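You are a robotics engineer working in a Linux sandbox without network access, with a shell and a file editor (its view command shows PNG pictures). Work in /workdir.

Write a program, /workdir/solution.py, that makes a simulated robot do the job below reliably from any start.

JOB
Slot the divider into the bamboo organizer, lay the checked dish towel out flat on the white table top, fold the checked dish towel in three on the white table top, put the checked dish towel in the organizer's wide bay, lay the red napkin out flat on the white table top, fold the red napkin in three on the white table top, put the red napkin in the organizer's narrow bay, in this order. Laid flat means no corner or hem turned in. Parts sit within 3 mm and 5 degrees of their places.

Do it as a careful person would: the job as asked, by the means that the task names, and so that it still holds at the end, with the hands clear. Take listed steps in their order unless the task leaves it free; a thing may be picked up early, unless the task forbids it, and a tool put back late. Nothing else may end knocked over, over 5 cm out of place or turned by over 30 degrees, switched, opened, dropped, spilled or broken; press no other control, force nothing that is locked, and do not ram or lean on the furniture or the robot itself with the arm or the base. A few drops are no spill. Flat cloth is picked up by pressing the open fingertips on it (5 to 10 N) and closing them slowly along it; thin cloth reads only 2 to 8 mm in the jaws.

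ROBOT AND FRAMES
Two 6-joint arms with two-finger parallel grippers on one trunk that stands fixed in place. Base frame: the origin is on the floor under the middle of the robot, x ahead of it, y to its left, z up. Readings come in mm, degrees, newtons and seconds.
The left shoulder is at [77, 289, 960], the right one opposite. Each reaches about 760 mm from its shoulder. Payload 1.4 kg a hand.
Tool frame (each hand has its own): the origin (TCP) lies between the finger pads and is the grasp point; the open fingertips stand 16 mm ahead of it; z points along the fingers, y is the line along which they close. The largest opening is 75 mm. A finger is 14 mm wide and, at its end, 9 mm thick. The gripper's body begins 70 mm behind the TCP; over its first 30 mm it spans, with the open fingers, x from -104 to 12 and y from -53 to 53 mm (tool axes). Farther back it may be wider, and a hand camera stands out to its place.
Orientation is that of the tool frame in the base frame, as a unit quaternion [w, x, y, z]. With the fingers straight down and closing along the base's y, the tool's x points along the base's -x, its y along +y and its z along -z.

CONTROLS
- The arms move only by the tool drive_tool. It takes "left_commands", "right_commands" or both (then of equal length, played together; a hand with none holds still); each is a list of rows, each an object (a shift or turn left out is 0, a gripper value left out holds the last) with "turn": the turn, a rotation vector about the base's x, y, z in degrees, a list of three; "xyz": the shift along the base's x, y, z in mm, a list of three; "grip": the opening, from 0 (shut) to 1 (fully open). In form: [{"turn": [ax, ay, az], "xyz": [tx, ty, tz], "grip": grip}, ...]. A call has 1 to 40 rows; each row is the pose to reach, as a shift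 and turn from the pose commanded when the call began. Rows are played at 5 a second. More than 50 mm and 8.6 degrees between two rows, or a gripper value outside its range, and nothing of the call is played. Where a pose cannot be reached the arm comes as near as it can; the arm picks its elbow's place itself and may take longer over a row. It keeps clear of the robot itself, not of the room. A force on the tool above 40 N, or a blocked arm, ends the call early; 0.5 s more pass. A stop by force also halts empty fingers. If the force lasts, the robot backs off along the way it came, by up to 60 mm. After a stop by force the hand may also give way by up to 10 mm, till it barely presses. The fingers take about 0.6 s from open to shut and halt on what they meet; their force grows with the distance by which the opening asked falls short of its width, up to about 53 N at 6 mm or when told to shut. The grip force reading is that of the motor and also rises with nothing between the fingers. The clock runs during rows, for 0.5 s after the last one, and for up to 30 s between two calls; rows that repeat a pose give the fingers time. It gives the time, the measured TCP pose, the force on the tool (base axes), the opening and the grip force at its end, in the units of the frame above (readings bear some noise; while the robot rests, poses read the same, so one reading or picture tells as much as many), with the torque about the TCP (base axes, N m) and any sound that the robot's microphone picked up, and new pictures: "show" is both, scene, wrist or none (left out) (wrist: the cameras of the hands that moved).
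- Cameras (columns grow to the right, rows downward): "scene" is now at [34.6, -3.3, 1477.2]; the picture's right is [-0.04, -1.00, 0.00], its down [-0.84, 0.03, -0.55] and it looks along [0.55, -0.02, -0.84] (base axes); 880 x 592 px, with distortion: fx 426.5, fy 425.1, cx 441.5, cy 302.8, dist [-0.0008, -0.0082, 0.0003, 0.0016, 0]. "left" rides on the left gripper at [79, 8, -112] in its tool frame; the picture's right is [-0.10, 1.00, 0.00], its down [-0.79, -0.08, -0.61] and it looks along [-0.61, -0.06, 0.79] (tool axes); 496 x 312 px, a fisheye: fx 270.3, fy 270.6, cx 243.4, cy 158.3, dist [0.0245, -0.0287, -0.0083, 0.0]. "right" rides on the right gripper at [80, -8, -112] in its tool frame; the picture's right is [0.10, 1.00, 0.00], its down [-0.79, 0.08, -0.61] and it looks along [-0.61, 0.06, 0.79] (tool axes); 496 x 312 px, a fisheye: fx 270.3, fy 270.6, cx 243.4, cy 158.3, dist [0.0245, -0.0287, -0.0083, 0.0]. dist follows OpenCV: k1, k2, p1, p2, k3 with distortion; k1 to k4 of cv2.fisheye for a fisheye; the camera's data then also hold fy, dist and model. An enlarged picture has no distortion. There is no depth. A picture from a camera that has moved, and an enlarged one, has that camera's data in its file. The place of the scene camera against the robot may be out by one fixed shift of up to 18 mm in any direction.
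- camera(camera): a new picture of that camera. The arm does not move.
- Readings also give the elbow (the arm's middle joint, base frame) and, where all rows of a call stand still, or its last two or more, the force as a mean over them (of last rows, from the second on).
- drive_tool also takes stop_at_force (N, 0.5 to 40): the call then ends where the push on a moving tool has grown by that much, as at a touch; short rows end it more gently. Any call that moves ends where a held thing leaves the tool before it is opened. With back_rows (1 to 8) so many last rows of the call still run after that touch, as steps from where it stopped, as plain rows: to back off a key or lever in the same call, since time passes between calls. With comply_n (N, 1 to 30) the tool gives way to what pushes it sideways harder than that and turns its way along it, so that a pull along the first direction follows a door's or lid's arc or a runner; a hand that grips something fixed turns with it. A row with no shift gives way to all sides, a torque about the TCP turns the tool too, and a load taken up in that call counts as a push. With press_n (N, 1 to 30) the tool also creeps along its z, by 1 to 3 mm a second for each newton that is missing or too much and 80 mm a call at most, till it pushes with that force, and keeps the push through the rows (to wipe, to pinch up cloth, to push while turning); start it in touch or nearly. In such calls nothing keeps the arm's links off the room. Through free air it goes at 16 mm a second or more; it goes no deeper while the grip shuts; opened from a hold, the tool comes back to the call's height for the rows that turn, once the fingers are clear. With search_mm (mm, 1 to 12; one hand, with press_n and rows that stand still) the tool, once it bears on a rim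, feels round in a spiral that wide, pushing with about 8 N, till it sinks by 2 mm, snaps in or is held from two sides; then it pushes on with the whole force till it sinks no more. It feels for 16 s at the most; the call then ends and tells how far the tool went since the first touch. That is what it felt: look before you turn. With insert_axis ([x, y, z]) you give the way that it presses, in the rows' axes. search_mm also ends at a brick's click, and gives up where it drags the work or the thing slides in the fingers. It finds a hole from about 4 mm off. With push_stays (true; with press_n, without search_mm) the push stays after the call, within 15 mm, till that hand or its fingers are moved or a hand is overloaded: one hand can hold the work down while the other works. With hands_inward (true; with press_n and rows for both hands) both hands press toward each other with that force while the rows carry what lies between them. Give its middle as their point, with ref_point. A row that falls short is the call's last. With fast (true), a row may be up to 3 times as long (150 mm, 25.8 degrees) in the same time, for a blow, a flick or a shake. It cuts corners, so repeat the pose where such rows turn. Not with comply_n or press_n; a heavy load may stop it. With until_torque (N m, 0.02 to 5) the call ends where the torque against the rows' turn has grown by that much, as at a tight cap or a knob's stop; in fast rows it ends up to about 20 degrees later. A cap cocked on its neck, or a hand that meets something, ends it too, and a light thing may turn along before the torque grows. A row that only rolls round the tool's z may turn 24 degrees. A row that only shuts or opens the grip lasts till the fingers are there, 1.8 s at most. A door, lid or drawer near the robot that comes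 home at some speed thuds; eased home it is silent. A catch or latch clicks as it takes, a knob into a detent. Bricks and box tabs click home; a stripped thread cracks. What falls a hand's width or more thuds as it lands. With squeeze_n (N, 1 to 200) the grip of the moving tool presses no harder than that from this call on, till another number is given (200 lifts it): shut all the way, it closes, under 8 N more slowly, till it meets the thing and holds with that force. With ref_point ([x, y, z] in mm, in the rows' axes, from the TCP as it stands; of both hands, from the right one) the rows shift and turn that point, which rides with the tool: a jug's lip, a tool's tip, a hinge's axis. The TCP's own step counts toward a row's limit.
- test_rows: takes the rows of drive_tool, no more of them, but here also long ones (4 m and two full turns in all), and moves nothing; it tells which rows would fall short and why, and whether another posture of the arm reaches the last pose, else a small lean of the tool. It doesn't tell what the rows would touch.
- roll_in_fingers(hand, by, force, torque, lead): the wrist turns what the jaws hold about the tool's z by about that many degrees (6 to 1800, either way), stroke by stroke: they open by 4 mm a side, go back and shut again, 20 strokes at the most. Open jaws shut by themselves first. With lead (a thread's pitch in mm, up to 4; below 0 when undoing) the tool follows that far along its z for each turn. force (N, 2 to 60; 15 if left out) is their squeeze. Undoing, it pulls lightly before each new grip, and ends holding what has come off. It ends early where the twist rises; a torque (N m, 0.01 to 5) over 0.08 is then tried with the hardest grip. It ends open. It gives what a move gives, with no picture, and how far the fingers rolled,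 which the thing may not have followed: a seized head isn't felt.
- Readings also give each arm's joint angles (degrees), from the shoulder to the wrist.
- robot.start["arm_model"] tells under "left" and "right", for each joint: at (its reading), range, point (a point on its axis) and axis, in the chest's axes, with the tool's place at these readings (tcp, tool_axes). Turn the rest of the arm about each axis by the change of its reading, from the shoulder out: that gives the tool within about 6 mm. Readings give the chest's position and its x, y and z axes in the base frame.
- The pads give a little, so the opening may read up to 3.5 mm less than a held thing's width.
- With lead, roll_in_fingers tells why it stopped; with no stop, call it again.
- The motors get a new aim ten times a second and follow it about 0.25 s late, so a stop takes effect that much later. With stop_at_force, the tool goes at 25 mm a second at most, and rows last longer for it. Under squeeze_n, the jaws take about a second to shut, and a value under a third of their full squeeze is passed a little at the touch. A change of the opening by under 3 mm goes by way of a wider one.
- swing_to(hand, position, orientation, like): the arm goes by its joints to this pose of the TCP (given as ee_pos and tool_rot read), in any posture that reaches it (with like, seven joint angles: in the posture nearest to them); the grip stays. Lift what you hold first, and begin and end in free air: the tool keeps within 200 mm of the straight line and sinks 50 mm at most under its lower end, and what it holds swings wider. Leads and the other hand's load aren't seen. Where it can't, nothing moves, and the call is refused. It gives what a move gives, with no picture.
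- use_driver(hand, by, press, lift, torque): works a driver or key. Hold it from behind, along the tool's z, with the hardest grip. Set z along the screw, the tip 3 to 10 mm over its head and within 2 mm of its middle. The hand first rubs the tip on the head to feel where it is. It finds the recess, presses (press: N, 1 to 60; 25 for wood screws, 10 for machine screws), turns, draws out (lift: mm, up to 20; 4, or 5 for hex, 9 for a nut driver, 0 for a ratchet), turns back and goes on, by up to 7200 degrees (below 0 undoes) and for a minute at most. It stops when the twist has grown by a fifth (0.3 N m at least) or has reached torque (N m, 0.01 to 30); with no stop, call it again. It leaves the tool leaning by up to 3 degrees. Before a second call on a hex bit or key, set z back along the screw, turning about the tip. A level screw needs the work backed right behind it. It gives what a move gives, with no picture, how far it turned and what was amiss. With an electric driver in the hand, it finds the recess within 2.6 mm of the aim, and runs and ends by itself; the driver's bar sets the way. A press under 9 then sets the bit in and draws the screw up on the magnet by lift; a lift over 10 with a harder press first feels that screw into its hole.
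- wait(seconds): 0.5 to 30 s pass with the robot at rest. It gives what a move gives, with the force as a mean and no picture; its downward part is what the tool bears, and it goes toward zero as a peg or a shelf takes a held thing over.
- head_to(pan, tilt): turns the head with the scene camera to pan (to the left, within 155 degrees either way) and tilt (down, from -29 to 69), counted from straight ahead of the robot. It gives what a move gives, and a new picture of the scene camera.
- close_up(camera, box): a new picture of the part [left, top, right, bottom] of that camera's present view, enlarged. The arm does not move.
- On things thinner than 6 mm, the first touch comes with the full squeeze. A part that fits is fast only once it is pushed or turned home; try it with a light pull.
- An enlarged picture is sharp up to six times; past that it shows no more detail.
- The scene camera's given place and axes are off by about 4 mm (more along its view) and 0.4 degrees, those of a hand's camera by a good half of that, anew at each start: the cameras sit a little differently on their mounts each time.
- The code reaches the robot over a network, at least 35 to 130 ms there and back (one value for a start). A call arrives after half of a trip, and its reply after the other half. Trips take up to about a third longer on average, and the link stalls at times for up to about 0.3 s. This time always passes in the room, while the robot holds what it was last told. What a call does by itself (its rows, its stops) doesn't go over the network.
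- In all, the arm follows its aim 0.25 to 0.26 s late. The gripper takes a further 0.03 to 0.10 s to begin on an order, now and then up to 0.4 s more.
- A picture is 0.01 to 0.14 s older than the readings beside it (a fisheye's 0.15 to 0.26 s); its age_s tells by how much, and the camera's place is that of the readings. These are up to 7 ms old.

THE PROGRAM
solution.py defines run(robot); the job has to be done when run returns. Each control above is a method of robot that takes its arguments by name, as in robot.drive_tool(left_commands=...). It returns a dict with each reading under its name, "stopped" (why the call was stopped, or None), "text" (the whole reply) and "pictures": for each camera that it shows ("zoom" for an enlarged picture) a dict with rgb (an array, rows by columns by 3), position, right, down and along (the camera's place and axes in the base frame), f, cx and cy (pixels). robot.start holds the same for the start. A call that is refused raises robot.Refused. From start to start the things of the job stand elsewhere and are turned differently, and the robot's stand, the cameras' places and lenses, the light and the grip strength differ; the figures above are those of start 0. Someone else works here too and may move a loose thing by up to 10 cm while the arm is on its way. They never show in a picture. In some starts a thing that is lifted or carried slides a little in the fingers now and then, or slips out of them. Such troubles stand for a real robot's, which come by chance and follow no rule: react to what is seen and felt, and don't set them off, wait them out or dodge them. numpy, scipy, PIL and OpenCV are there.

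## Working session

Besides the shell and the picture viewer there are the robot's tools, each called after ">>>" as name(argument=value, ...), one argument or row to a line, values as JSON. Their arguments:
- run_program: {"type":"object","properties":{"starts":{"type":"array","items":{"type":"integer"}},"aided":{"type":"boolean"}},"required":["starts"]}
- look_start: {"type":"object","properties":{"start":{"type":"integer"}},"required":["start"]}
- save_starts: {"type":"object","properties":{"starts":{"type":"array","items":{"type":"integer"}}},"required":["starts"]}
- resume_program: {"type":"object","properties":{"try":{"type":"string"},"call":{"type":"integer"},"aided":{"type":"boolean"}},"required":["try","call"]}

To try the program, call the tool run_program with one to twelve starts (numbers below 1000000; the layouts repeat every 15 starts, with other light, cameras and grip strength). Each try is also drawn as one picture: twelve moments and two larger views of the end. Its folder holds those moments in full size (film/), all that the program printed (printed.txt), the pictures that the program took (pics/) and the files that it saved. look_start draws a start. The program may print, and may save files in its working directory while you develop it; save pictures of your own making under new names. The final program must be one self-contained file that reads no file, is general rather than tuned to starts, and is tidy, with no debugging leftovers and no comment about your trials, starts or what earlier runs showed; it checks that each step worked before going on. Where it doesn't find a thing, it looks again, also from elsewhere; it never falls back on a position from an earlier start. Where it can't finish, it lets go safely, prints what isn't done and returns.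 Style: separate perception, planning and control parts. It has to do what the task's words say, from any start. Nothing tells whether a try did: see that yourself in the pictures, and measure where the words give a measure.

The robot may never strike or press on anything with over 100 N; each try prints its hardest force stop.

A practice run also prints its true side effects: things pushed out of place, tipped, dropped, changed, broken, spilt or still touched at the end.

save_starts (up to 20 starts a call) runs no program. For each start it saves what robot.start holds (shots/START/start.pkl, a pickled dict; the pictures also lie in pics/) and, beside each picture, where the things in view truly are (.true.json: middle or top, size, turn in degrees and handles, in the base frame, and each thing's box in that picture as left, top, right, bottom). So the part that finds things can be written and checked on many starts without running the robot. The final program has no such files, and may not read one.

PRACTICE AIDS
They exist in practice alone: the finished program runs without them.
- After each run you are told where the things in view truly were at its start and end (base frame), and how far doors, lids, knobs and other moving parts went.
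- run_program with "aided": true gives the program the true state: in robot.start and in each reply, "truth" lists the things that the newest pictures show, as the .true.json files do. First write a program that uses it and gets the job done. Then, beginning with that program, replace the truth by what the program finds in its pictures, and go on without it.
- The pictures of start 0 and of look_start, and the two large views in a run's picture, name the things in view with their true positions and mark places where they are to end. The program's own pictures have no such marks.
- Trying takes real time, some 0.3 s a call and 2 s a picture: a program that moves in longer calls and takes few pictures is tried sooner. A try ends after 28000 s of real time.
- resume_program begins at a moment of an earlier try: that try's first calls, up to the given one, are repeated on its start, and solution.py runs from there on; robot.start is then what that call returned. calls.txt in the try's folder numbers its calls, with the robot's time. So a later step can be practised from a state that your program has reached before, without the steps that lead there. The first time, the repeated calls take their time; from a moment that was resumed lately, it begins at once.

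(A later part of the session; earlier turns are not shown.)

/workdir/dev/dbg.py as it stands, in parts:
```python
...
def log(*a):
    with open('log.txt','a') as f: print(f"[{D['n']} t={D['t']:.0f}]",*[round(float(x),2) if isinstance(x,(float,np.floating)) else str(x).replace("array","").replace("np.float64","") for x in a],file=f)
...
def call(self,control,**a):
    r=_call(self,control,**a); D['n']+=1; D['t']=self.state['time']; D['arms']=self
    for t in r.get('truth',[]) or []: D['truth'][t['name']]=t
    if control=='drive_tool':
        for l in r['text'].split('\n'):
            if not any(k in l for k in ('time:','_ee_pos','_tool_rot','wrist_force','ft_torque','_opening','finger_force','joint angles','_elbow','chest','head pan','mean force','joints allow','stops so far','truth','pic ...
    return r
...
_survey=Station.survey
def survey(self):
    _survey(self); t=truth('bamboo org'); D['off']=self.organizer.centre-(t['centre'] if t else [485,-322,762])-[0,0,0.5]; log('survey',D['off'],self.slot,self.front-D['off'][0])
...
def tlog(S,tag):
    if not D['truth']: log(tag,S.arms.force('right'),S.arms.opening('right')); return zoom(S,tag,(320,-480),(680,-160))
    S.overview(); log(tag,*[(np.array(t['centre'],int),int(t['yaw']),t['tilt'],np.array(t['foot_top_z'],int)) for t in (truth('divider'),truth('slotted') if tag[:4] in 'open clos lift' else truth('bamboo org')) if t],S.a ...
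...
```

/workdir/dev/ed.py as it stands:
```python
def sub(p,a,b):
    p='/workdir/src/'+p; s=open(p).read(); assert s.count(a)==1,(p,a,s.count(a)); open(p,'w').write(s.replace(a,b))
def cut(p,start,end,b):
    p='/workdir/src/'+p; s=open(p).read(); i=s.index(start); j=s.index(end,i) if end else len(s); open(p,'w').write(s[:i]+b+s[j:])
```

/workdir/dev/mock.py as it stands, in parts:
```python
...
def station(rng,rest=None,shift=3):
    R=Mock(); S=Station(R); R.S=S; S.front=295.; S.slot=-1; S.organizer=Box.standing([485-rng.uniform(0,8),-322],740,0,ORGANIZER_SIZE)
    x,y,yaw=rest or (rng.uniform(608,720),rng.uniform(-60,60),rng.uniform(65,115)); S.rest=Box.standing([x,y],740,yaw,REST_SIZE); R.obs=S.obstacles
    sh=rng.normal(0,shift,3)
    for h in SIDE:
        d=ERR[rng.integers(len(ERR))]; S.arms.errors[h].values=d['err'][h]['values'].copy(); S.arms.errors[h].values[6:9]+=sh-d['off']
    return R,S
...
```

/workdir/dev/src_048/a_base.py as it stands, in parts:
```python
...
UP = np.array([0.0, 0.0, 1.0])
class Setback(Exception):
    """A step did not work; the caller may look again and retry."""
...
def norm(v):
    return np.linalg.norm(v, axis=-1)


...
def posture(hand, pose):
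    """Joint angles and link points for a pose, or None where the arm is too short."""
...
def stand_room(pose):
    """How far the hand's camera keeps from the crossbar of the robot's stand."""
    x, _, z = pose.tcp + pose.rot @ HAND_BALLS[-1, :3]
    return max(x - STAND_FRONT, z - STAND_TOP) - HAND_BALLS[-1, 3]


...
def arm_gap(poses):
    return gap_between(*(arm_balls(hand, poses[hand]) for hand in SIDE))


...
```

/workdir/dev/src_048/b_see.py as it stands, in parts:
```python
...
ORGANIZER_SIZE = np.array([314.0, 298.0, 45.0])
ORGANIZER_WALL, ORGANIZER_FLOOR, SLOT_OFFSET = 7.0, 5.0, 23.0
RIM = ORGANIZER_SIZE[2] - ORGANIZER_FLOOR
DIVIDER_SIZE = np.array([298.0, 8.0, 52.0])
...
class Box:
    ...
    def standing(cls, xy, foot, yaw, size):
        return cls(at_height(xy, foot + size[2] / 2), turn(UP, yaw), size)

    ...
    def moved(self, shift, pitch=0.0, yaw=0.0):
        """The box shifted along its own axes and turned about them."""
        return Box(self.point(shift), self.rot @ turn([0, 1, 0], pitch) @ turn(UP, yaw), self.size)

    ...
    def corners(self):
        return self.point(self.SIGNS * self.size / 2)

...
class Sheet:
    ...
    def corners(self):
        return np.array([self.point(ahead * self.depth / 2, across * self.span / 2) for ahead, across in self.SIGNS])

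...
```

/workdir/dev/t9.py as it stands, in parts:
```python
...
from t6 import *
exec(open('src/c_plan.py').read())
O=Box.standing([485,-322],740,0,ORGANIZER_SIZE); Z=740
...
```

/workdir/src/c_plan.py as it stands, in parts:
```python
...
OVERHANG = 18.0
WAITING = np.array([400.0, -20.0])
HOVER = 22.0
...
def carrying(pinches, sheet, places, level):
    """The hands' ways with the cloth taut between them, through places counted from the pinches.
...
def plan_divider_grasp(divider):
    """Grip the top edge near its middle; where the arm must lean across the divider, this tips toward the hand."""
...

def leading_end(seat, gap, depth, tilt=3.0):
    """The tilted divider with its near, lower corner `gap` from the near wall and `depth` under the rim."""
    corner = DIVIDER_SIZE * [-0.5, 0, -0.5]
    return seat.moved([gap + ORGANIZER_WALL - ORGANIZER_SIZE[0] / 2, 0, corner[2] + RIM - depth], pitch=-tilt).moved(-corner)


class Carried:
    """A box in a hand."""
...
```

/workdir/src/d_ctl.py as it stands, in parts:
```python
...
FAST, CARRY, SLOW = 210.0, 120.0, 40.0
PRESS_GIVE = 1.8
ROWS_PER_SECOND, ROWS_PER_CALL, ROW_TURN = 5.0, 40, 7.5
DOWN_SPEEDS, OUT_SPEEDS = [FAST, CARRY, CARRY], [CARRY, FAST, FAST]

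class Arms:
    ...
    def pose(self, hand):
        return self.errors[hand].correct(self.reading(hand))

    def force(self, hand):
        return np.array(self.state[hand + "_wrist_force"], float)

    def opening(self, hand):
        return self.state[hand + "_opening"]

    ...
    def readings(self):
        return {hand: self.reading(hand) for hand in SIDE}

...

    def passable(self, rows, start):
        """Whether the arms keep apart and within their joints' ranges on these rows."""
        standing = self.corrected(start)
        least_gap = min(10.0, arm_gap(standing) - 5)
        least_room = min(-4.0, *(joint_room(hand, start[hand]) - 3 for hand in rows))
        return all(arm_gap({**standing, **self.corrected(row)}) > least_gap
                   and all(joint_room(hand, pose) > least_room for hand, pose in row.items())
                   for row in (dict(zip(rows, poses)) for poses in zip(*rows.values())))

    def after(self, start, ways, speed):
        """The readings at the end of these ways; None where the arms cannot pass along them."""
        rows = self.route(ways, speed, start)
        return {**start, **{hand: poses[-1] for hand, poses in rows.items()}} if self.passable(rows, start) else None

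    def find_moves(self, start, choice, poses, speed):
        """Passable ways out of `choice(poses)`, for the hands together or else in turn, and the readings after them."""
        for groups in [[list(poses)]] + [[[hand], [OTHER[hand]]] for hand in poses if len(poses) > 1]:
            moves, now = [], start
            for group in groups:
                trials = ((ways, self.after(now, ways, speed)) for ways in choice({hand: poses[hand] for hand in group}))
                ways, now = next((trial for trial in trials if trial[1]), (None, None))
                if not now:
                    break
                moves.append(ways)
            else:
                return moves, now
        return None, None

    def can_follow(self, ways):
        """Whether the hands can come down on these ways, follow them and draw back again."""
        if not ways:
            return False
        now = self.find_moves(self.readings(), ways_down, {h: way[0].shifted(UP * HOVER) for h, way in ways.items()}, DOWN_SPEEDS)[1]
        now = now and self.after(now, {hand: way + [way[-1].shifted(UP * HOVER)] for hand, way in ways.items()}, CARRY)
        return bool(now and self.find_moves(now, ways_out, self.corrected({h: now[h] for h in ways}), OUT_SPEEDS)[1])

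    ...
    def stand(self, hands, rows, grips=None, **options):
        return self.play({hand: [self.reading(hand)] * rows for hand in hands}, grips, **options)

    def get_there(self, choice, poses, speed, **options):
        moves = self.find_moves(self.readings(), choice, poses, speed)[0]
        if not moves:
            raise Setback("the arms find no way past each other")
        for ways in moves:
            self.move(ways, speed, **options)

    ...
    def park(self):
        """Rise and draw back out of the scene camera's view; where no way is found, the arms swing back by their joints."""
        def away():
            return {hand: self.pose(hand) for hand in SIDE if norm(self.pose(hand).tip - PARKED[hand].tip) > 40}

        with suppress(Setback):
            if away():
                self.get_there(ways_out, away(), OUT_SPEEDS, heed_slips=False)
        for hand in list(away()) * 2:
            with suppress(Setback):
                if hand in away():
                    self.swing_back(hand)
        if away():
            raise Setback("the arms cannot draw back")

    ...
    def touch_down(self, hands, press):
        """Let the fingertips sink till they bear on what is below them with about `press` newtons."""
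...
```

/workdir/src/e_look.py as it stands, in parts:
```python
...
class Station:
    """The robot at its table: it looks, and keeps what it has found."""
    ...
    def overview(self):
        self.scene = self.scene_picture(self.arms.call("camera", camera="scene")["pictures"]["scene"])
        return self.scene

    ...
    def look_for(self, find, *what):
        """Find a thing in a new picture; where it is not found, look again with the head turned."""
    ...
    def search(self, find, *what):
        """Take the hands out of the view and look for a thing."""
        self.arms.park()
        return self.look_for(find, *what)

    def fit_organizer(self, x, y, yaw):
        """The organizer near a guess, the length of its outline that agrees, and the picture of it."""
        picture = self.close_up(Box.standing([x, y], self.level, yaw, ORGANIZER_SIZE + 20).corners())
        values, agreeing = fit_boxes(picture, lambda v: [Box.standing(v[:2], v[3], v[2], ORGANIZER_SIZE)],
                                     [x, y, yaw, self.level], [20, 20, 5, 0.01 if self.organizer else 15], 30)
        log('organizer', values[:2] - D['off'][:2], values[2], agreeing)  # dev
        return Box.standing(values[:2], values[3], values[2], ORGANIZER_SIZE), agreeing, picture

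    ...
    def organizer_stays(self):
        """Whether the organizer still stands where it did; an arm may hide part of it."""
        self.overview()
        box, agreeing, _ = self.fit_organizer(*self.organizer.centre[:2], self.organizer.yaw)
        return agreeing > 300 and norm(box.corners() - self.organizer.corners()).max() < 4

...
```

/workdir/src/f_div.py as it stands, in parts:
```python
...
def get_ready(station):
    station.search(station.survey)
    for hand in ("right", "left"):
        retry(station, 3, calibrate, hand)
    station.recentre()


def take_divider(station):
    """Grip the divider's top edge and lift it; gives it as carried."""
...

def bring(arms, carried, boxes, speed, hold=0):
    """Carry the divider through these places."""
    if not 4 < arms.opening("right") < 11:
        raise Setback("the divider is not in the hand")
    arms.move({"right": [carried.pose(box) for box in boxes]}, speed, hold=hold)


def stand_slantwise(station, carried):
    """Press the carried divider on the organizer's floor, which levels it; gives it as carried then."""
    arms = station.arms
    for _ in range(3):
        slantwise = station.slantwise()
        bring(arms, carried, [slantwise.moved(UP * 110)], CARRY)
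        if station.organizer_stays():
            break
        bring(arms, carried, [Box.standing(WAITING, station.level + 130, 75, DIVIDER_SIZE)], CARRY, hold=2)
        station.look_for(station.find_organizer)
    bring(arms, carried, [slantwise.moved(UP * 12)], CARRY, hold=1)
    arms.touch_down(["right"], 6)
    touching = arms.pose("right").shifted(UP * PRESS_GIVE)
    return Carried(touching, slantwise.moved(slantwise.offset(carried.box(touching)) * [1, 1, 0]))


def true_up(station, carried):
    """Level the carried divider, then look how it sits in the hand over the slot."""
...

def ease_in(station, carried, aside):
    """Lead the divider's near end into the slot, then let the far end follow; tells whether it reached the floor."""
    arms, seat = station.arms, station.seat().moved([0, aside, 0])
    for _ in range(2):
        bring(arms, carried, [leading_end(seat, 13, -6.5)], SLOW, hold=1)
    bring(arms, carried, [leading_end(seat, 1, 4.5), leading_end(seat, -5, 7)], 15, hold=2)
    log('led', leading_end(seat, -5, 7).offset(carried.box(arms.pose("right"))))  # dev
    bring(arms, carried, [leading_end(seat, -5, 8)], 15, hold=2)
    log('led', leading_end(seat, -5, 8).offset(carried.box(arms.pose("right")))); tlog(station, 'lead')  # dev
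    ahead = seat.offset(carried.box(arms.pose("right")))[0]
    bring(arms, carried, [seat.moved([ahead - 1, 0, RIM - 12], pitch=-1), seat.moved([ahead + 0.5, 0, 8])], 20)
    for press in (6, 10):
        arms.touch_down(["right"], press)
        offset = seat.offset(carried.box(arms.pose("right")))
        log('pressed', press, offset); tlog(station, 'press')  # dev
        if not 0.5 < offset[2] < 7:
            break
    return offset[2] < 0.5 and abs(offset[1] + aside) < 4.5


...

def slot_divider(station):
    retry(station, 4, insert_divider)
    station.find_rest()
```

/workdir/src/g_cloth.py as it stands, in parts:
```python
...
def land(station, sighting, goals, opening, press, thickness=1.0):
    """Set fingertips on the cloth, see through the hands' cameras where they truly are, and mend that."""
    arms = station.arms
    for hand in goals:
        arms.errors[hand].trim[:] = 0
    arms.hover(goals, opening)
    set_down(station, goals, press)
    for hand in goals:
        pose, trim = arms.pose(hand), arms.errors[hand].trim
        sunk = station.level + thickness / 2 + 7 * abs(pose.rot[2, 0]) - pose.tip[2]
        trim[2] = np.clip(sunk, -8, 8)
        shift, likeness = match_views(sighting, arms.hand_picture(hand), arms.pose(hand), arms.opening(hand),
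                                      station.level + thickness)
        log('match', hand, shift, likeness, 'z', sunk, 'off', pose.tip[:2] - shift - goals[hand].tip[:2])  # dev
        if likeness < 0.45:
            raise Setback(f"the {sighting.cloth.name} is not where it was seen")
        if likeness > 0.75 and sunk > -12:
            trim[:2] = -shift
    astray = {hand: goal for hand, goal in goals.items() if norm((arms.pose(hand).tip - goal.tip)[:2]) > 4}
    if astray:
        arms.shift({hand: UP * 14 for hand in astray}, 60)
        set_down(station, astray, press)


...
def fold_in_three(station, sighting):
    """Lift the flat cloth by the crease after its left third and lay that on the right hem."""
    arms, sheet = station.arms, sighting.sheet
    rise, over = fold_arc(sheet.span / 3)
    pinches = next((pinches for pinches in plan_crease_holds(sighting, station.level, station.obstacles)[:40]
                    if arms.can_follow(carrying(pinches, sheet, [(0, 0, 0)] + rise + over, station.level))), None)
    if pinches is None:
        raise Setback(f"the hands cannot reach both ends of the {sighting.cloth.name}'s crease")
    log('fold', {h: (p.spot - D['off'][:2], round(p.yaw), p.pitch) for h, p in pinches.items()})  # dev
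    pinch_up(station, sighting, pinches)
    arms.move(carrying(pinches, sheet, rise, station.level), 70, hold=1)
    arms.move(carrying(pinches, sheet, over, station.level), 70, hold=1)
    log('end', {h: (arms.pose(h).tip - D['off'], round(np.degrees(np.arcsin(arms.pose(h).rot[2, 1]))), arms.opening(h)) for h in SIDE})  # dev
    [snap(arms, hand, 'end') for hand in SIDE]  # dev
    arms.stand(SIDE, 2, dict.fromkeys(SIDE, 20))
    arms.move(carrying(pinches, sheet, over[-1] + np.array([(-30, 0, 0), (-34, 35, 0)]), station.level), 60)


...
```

View /workdir/dev/s.png

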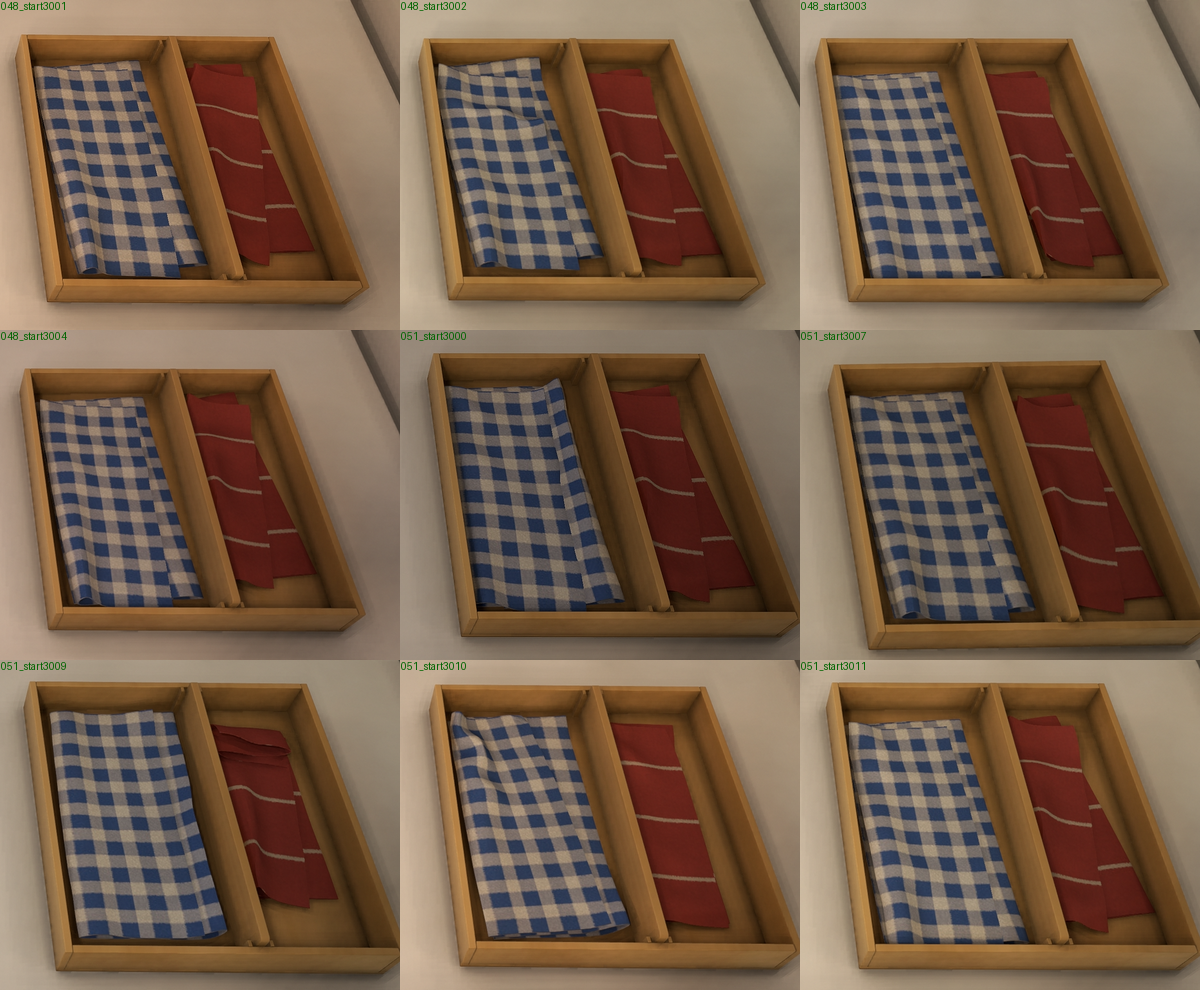

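```bash
cd /workdir; python3 - <<'E'
exec(open('dev/ed.py').read())
# dry runs keep a wider margin than the moves themselves; trims end with the park
sub('d_ctl.py','def passable(self, rows, start):\n        """Whether the arms keep apart and','def passable(self, rows, start, gap=LEAST_GAP):\n        """Whether the arms keep this far apart and')
sub('d_ctl.py','min(10.0, arm_gap(standing) - 5)','min(gap, arm_gap(standing) - 5)')
sub('d_ctl.py','def after(self, start, ways, speed):','def after(self, start, ways, speed, gap):')
sub('d_ctl.py','if self.passable(rows, start) else','if self.passable(rows, start, gap) else')
sub('d_ctl.py','def find_moves(self, start, choice, poses, speed):','def find_moves(self, start, choice, poses, speed, gap=PLANNED_GAP):')
sub('d_ctl.py','self.after(now, ways, speed))','self.after(now, ways, speed, gap))')
sub('d_ctl.py','for hand, way in ways.items()}, CARRY)\n        return bool','for hand, way in ways.items()}, CARRY, PLANNED_GAP)\n        return bool')
sub('d_ctl.py','''        moves = self.find_moves(self.readings(), choice, poses, speed)[0]
''','''        moves = next(filter(None, (self.find_moves(self.readings(), choice, poses, speed, gap)[0]
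                                   for gap in (PLANNED_GAP, LEAST_GAP + 2))), None)
''')
sub('d_ctl.py','PRESS_GIVE = 1.8\n','PRESS_GIVE = 1.8\nPLANNED_GAP, LEAST_GAP = 11.0, 2.0\n')
sub('d_ctl.py','''        if away():
            raise Setback("the arms cannot draw back")
''','''        if away():
            raise Setback("the arms cannot draw back")
        for errors in self.errors.values():
            errors.trim[:] = 0
''')
sub('g_cloth.py','''    for hand in goals:
        arms.errors[hand].trim[:] = 0
    arms.hover''','''    arms.hover''')
sub('g_cloth.py','''                    if arms.can_follow(carrying(pinches, sheet, [(0, 0, 0)] + rise + over, station.level))), None)''',
'''                    if arms.can_follow({hand: [pinches[hand].pose(station.level)] + way
                                        for hand, way in carrying(pinches, sheet, rise + over, station.level).items()})), None)''')
# organizer tracking with an arm in view
sub('c_plan.py','WAITING = np.array([400.0, -20.0])','WAITING = np.array([330.0, -480.0])')
sub('e_look.py','''    def survey(self):''','''    def follow_organizer(self):
        """Keep track of the organizer while an arm hides part of it; tells whether it is seen well enough."""
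        self.overview()
        box, agreeing, _ = self.fit_organizer(*self.organizer.centre[:2], self.organizer.yaw)
        shift = norm(box.corners() - self.organizer.corners()).max()
        if agreeing > 550 and shift > 1.5:
            self.organizer = box
        return agreeing > 550 or (agreeing > 300 and shift < 4)

    def survey(self):''')
sub('f_div.py','''        if station.organizer_stays():
            break
        bring(arms, carried, [Box.standing(WAITING, station.level + 130, 75, DIVIDER_SIZE)], CARRY, hold=2)
        station.look_for(station.find_organizer)
''','''        if station.follow_organizer():
            break
        bring(arms, carried, [Box.standing(WAITING, station.level + 170, 0, DIVIDER_SIZE)], CARRY, hold=2)
        station.look_for(station.find_organizer)
    slantwise = station.slantwise()
''')
sub('f_div.py','''        slantwise = station.slantwise()
        bring(arms, carried, [slantwise.moved(UP * 110)], CARRY)
''','''        bring(arms, carried, [station.slantwise().moved(UP * 110)], CARRY)
''')
sub('c_plan.py','''def leading_end(seat, gap, depth, tilt=3.0):
    """The tilted divider with its near, lower corner `gap` from the near wall and `depth` under the rim."""
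    corner = DIVIDER_SIZE * [-0.5, 0, -0.5]
    return seat.moved([gap + ORGANIZER_WALL - ORGANIZER_SIZE[0] / 2, 0, corner[2] + RIM - depth], pitch=-tilt).moved(-corner)
''','''def leading_end(seat, gap, depth, tilt=4.0, aside=0.0):
    """The tilted divider with its near, lower corner `gap` from the near wall and `depth` under the rim."""
    corner = DIVIDER_SIZE * [-0.5, 0, -0.5]
    return seat.moved([gap + ORGANIZER_WALL - ORGANIZER_SIZE[0] / 2, aside, corner[2] + RIM - depth], pitch=-tilt).moved(-corner)


def wiggling(seat, start, end, swings, sway):
    """The divider's places from one (gap, depth, tilt) to another, swinging sideways so that its ends find the slot."""
    shares = (np.arange(swings) + 0.5) / swings
    return [leading_end(seat, *(np.add(start, np.subtract(end, start) * share)), sway * (-1) ** swing)
            for swing, share in enumerate(shares)] + [leading_end(seat, *end)]
''')
cut('f_div.py','def ease_in','def slot_divider','''def ease_in(station, carried, sway):
    """Wiggle the divider's near end into the slot, then the far one; tells whether it reached the floor."""
    arms, seat = station.arms, station.seat()
    for _ in range(2):
        bring(arms, carried, [leading_end(seat, 5, -20), leading_end(seat, 5, -6)], SLOW, hold=1)
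        log('hover', leading_end(seat, 5, -6).offset(carried.box(arms.pose("right"))))  # dev
    tlog(station, 'hover')  # dev
    bring(arms, carried, wiggling(seat, (5, -3, 4), (4, 11, 4), 5, sway), 25)
    log('down', leading_end(seat, 4, 11).offset(carried.box(arms.pose("right"))))  # dev
    for _ in range(3):
        here = leading_end(seat, 0, 11).offset(carried.box(arms.pose("right")))[0]
        if here < -1.5:
            break
        bring(arms, carried, wiggling(seat, (here, 11, 4), (-3, 11, 4), 4, sway), 25)
        log('led', leading_end(seat, 0, 11).offset(carried.box(arms.pose("right"))))  # dev
    tlog(station, 'lead')  # dev
    here = leading_end(seat, 0, 11).offset(carried.box(arms.pose("right")))[0]
    bring(arms, carried, wiggling(seat, (here, 13, 4), (here - 2, 26, 2.5), 7, sway) + [leading_end(seat, here - 1.5, 33, 0)], 25)
    for press in (6, 10):
        arms.touch_down(["right"], press)
        offset = seat.offset(carried.box(arms.pose("right")))
        log('pressed', press, offset); tlog(station, 'press')  # dev
        if not 0.5 < offset[2] < 7:
            break
    return offset[2] < 0.5 and abs(offset[1]) < 6


def insert_divider(station):
    """Take the divider and seat it in the organizer's slot."""
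    arms, carried = station.arms, take_divider(station)
    for sway in (4, 6, 6, 8, 8):
        try:
            carried = true_up(station, carried)
            if ease_in(station, carried, sway):
                break
        except Setback:
            if not holds_divider(arms):
                raise
        arms.shift({"right": UP * max(station.level + 125 - arms.pose("right").tip[2], 0)}, 25)
    else:
        stand_slantwise(station, carried)
    arms.stand(["right"], 2, {"right": 30})
    arms.shift({"right": UP * 50}, 80)
    station.search(station.check_seated)


''')
sub('f_div.py','''def bring(arms, carried, boxes, speed, hold=0):
    """Carry the divider through these places."""
    if not 4 < arms.opening("right") < 11:
''','''def holds_divider(arms):
    return 4 < arms.opening("right") < 11


def bring(arms, carried, boxes, speed, hold=0):
    """Carry the divider through these places."""
    if not holds_divider(arms):
''')
s=open('dev/dbg.py').read()
s=s.replace("log('   !',l[:170])","log('   !',l[:170],*([self.force('right'),self.pose('right').tip] if 'force on' in l else []))")
open('dev/dbg.py','w').write(s)
E
cat > dev/y12.py <<'E'
@guarded
def run(robot):
    S=Station(robot); get_ready(S)
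    for k in range(4):
        log('ROUND',k)
        with suppress(Setback): insert_divider(S)
E
cat > dev/m7.py <<'E'
exec(open('dev/mock.py').read())
R,S=station(np.random.default_rng(0)); g=plan_divider_grasp(Box.standing([650,0],746,90,DIVIDER_SIZE)); c=Carried(g.shut_pose,g.divider)
p=c.pose(Box.standing(WAITING,740+170,0,DIVIDER_SIZE)); print(p.tip,posture('right',p)[0],stand_room(p))
for b in (S.seat(),S.seat().moved(UP*20,7.5),S.slantwise()):
    g=plan_divider_grasp(b); print(g.shut_pose.tip,posture('right',g.shut_pose)[0])
E
python3 dev/m7.py; dev/mk.sh dbg.py y12.py
```

```text
[ 318. -480.  939.] [-40.4  -4.4 115.9  46.4  72.3 -37. ] 143.2865189232174
[ 479.9 -345.   774. ] [ -6.9  30.1 115.2   6.8  86.8  -6.1]
[ 483.3 -345.   793.8] [ -6.8  27.9 113.   11.2  86.8  -6. ]
[ 479.9 -322.   774. ] [ -7.7  33.1 108.8  18.4  69.7 -44.2]
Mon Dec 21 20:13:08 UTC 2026
```

```bash
cd /workdir && ls && wc -l src/*.py && cat dev/y12.py && cat dev/mk.sh && df -h . | tail -1
```

```text
__pycache__
dev
pics
runs
shots
solution.py
src
src_old1
start0
  232 src/a_base.py
  516 src/b_see.py
  348 src/c_plan.py
  250 src/d_ctl.py
  194 src/e_look.py
   21 src/e_retry.py
  162 src/f_div.py
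  195 src/g_cloth.py
   19 src/h_run.py
 1937 total
@guarded
def run(robot):
    S=Station(robot); get_ready(S)
    for k in range(4):
        log('ROUND',k)
        with suppress(Setback): insert_divider(S)
#!/bin/bash
# solution.py = src parts + the given dev files
cd /workdir; cat src/[a-z]_*.py > solution.py; for f in "$@"; do cat dev/$f >> solution.py; done; python3 -m py_compile solution.py && date
/dev/vda        252G  3.7G   78G   5% /
```

```bash
cd /workdir && cat src/f_div.py src/e_retry.py src/h_run.py
```

```text
# ---------------------------------------------------------------------------------------------
# The job: getting ready and slotting the divider
# ---------------------------------------------------------------------------------------------

def calibrate(station, hand):
    """Learn an arm's errors from its camera's views of the organizer and a touch on the table."""
    arms, views = station.arms, []
    errors = arms.errors[hand] = ArmErrors(hand)
    station.search(station.find_organizer)
    centre, spot = station.organizer.centre, station.free_spot([360, 130 * SIDE[hand] + 50])
    if norm(centre - FOOT[hand]) < 600:
        stands = [(-155, 0, 250, 0, 8), (-35, 0, 160, 0, 0), (-90, 110, 170, -25, 0), (-10, 220, 130, -75, 0)]
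    else:
        stands = [(-130, 340, 170, -60, 20), (0, 320, 130, -85, 20), (-5, 220, 130, -70, 30), (-90, 200, 190, -55, 35)]
    for x, y, height, yaw, pitch in stands:
        tip = at_height(centre[:2] + [x, y], station.level + height)
        arms.move({hand: [Pose(tip, pointing(yaw, pitch))]}, grips={hand: 0}, hold=1)
        views.append((arms.reading(hand), arms.hand_picture(hand)))
    errors.camera = np.median([camera_slip(picture, pose) for pose, picture in views], axis=0)
    for pose, picture in views:
        picture.remount(pose, pose, errors.camera)
    fit_arm_errors(errors, views, [], station.organizer)
    down = Pose(at_height(spot, station.level), pointing(azimuth(hand, spot)))
    arms.move({hand: [down.shifted(UP * 130), down.shifted(UP * 22)]}, [FAST, CARRY])
    arms.touch_down([hand], 7)
    fit_arm_errors(errors, views, [arms.reading(hand)], station.organizer)
    arms.shift({hand: UP * 15})
    if not station.search(station.organizer_stays):
        raise Setback("the organizer has moved")


def get_ready(station):
    station.search(station.survey)
    for hand in ("right", "left"):
        retry(station, 3, calibrate, hand)
    station.recentre()


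def take_divider(station):
    """Grip the divider's top edge and lift it; gives it as carried."""
    arms = station.arms
    divider = station.search(station.find_divider)
    grasp = plan_divider_grasp(divider)
    if grasp is None:
        raise Setback("the divider is out of reach")
    back = -grasp.open_pose.rot[:, 2]
    hover = grasp.open_pose.shifted(25 * (back + UP))
    arms.move({"right": [hover.shifted(70 * UP + 40 * back), hover]}, [FAST, CARRY], {"right": 46}, hold=2)
    seen, agreeing = station.measure_divider(divider, 6)
    if agreeing < 60 or abs(divider.offset(seen)[1]) > 3:
        raise Setback("the divider has moved")
    for _ in range(2):
        arms.move({"right": [grasp.open_pose]}, SLOW, hold=1)
    closing = [arms.aim("right", grasp.open_pose.toward(grasp.shut_pose, share)) for share in np.arange(1, 7) / 6]
    arms.play({"right": closing}, {"right": [42, 38, 34, 30, 26, 22]})
    held, upward = grasp.shut_pose, grasp.divider.rot[:, 2]
    for _ in range(4):
        arms.move({"right": [held]}, SLOW, hold=2)
        arms.stand(["right"], 5, {"right": [17, 12, 6, 0, 0]})
        log('closed', arms.opening("right"), (arms.pose("right").tip - held.tip) @ grasp.divider.rot)  # dev
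        if arms.opening("right") > 11:
            held = held.shifted(5 * upward)
        elif arms.opening("right") > 4 and (arms.pose("right").tip - held.tip) @ upward < 4:
            break
        arms.stand(["right"], 2, {"right": 22})
    else:
        raise Setback("the fingers do not shut well on the divider")
    arms.move({"right": [held.shifted(UP * 30), held.shifted(UP * 100)]}, [25, CARRY])
    return Carried(held, grasp.divider)


def holds_divider(arms):
    return 4 < arms.opening("right") < 11


def bring(arms, carried, boxes, speed, hold=0):
    """Carry the divider through these places."""
    if not holds_divider(arms):
        raise Setback("the divider is not in the hand")
    arms.move({"right": [carried.pose(box) for box in boxes]}, speed, hold=hold)


def stand_slantwise(station, carried):
    """Press the carried divider on the organizer's floor, which levels it; gives it as carried then."""
    arms = station.arms
    for _ in range(3):
        bring(arms, carried, [station.slantwise().moved(UP * 110)], CARRY)
        if station.follow_organizer():
            break
        bring(arms, carried, [Box.standing(WAITING, station.level + 170, 0, DIVIDER_SIZE)], CARRY, hold=2)
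        station.look_for(station.find_organizer)
    slantwise = station.slantwise()
    bring(arms, carried, [slantwise.moved(UP * 12)], CARRY, hold=1)
    arms.touch_down(["right"], 6)
    touching = arms.pose("right").shifted(UP * PRESS_GIVE)
    return Carried(touching, slantwise.moved(slantwise.offset(carried.box(touching)) * [1, 1, 0]))


def true_up(station, carried):
    """Level the carried divider, then look how it sits in the hand over the slot."""
    carried, arms = stand_slantwise(station, carried), station.arms
    bring(arms, carried, [carried.box(arms.pose("right")).moved(UP * (RIM + 27))], CARRY)
    bring(arms, carried, [station.seat().moved(UP * (RIM + height)) for height in (20, 12)], [CARRY, SLOW], hold=2)
    arms.call("wait", seconds=0.5)
    expected = carried.box(arms.pose("right"))
    seen, agreeing = station.measure_divider(expected, 20)
    if agreeing < 100:
        raise Setback("the divider is not seen in the hand")
    return Carried(arms.pose("right"), expected.moved(expected.offset(seen) * [1, 0.3, 0] + [1.5, 0, 0]))


def ease_in(station, carried, sway):
    """Wiggle the divider's near end into the slot, then the far one; tells whether it reached the floor."""
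    arms, seat = station.arms, station.seat()
    for _ in range(2):
        bring(arms, carried, [leading_end(seat, 5, -20), leading_end(seat, 5, -6)], SLOW, hold=1)
        log('hover', leading_end(seat, 5, -6).offset(carried.box(arms.pose("right"))))  # dev
    tlog(station, 'hover')  # dev
    bring(arms, carried, wiggling(seat, (5, -3, 4), (4, 11, 4), 5, sway), 25)
    log('down', leading_end(seat, 4, 11).offset(carried.box(arms.pose("right"))))  # dev
    for _ in range(3):
        here = leading_end(seat, 0, 11).offset(carried.box(arms.pose("right")))[0]
        if here < -1.5:
            break
        bring(arms, carried, wiggling(seat, (here, 11, 4), (-3, 11, 4), 4, sway), 25)
        log('led', leading_end(seat, 0, 11).offset(carried.box(arms.pose("right"))))  # dev
    tlog(station, 'lead')  # dev
    here = leading_end(seat, 0, 11).offset(carried.box(arms.pose("right")))[0]
    bring(arms, carried, wiggling(seat, (here, 13, 4), (here - 2, 26, 2.5), 7, sway) + [leading_end(seat, here - 1.5, 33, 0)], 25)
    for press in (6, 10):
        arms.touch_down(["right"], press)
        offset = seat.offset(carried.box(arms.pose("right")))
        log('pressed', press, offset); tlog(station, 'press')  # dev
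        if not 0.5 < offset[2] < 7:
            break
    return offset[2] < 0.5 and abs(offset[1]) < 6


def insert_divider(station):
    """Take the divider and seat it in the organizer's slot."""
    arms, carried = station.arms, take_divider(station)
    for sway in (4, 6, 6, 8, 8):
        try:
            carried = true_up(station, carried)
            if ease_in(station, carried, sway):
                break
        except Setback:
            if not holds_divider(arms):
                raise
        arms.shift({"right": UP * max(station.level + 125 - arms.pose("right").tip[2], 0)}, 25)
    else:
        stand_slantwise(station, carried)
    arms.stand(["right"], 2, {"right": 30})
    arms.shift({"right": UP * 50}, 80)
    station.search(station.check_seated)


def slot_divider(station):
    retry(station, 4, insert_divider)
    station.find_rest()


def let_go(station):
    """Lower whatever the hands hold to just over what lies below, open them and draw back."""
    arms = station.arms
    holding = [hand for hand in SIDE if 0.45 < arms.opening(hand) < 15]
    if holding:
        with suppress(Setback):
            arms.move({hand: [lowered(arms.pose(hand), station.level, station.obstacles)] for hand in holding}, 80)
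        arms.stand(holding, 3, dict.fromkeys(holding, 30), heed_slips=False)
    arms.park()


def retry(station, count, step, *arguments):
    """Try a step up to `count` times, letting go in between."""
    for _ in range(count - 1):
        try:
            return step(station, *arguments)
        except Setback:
            let_go(station)
    return step(station, *arguments)


def run(robot):
    station, done = Station(robot), Counter()
    try:
        get_ready(station)
        slot_divider(station)
        done["divider"] = 1
        keep(station, 's0')  # dev
        for cloth in (TOWEL, NAPKIN):
            put_away(station, cloth, done)
        print("Done: the divider is in its slot, and both cloths lie folded in their bays.")
    except Setback as setback:
        with suppress(Setback):
            let_go(station)
        left = ["slot the divider"][done["divider"]:]
        for cloth in (TOWEL, NAPKIN):
            left += [f"{step} the {cloth.name}" for step in ("lay flat", "fold", "stow")][done[cloth]:]
        print(f"Stopped, as {setback}. Not done: {', '.join(left)}.")
```

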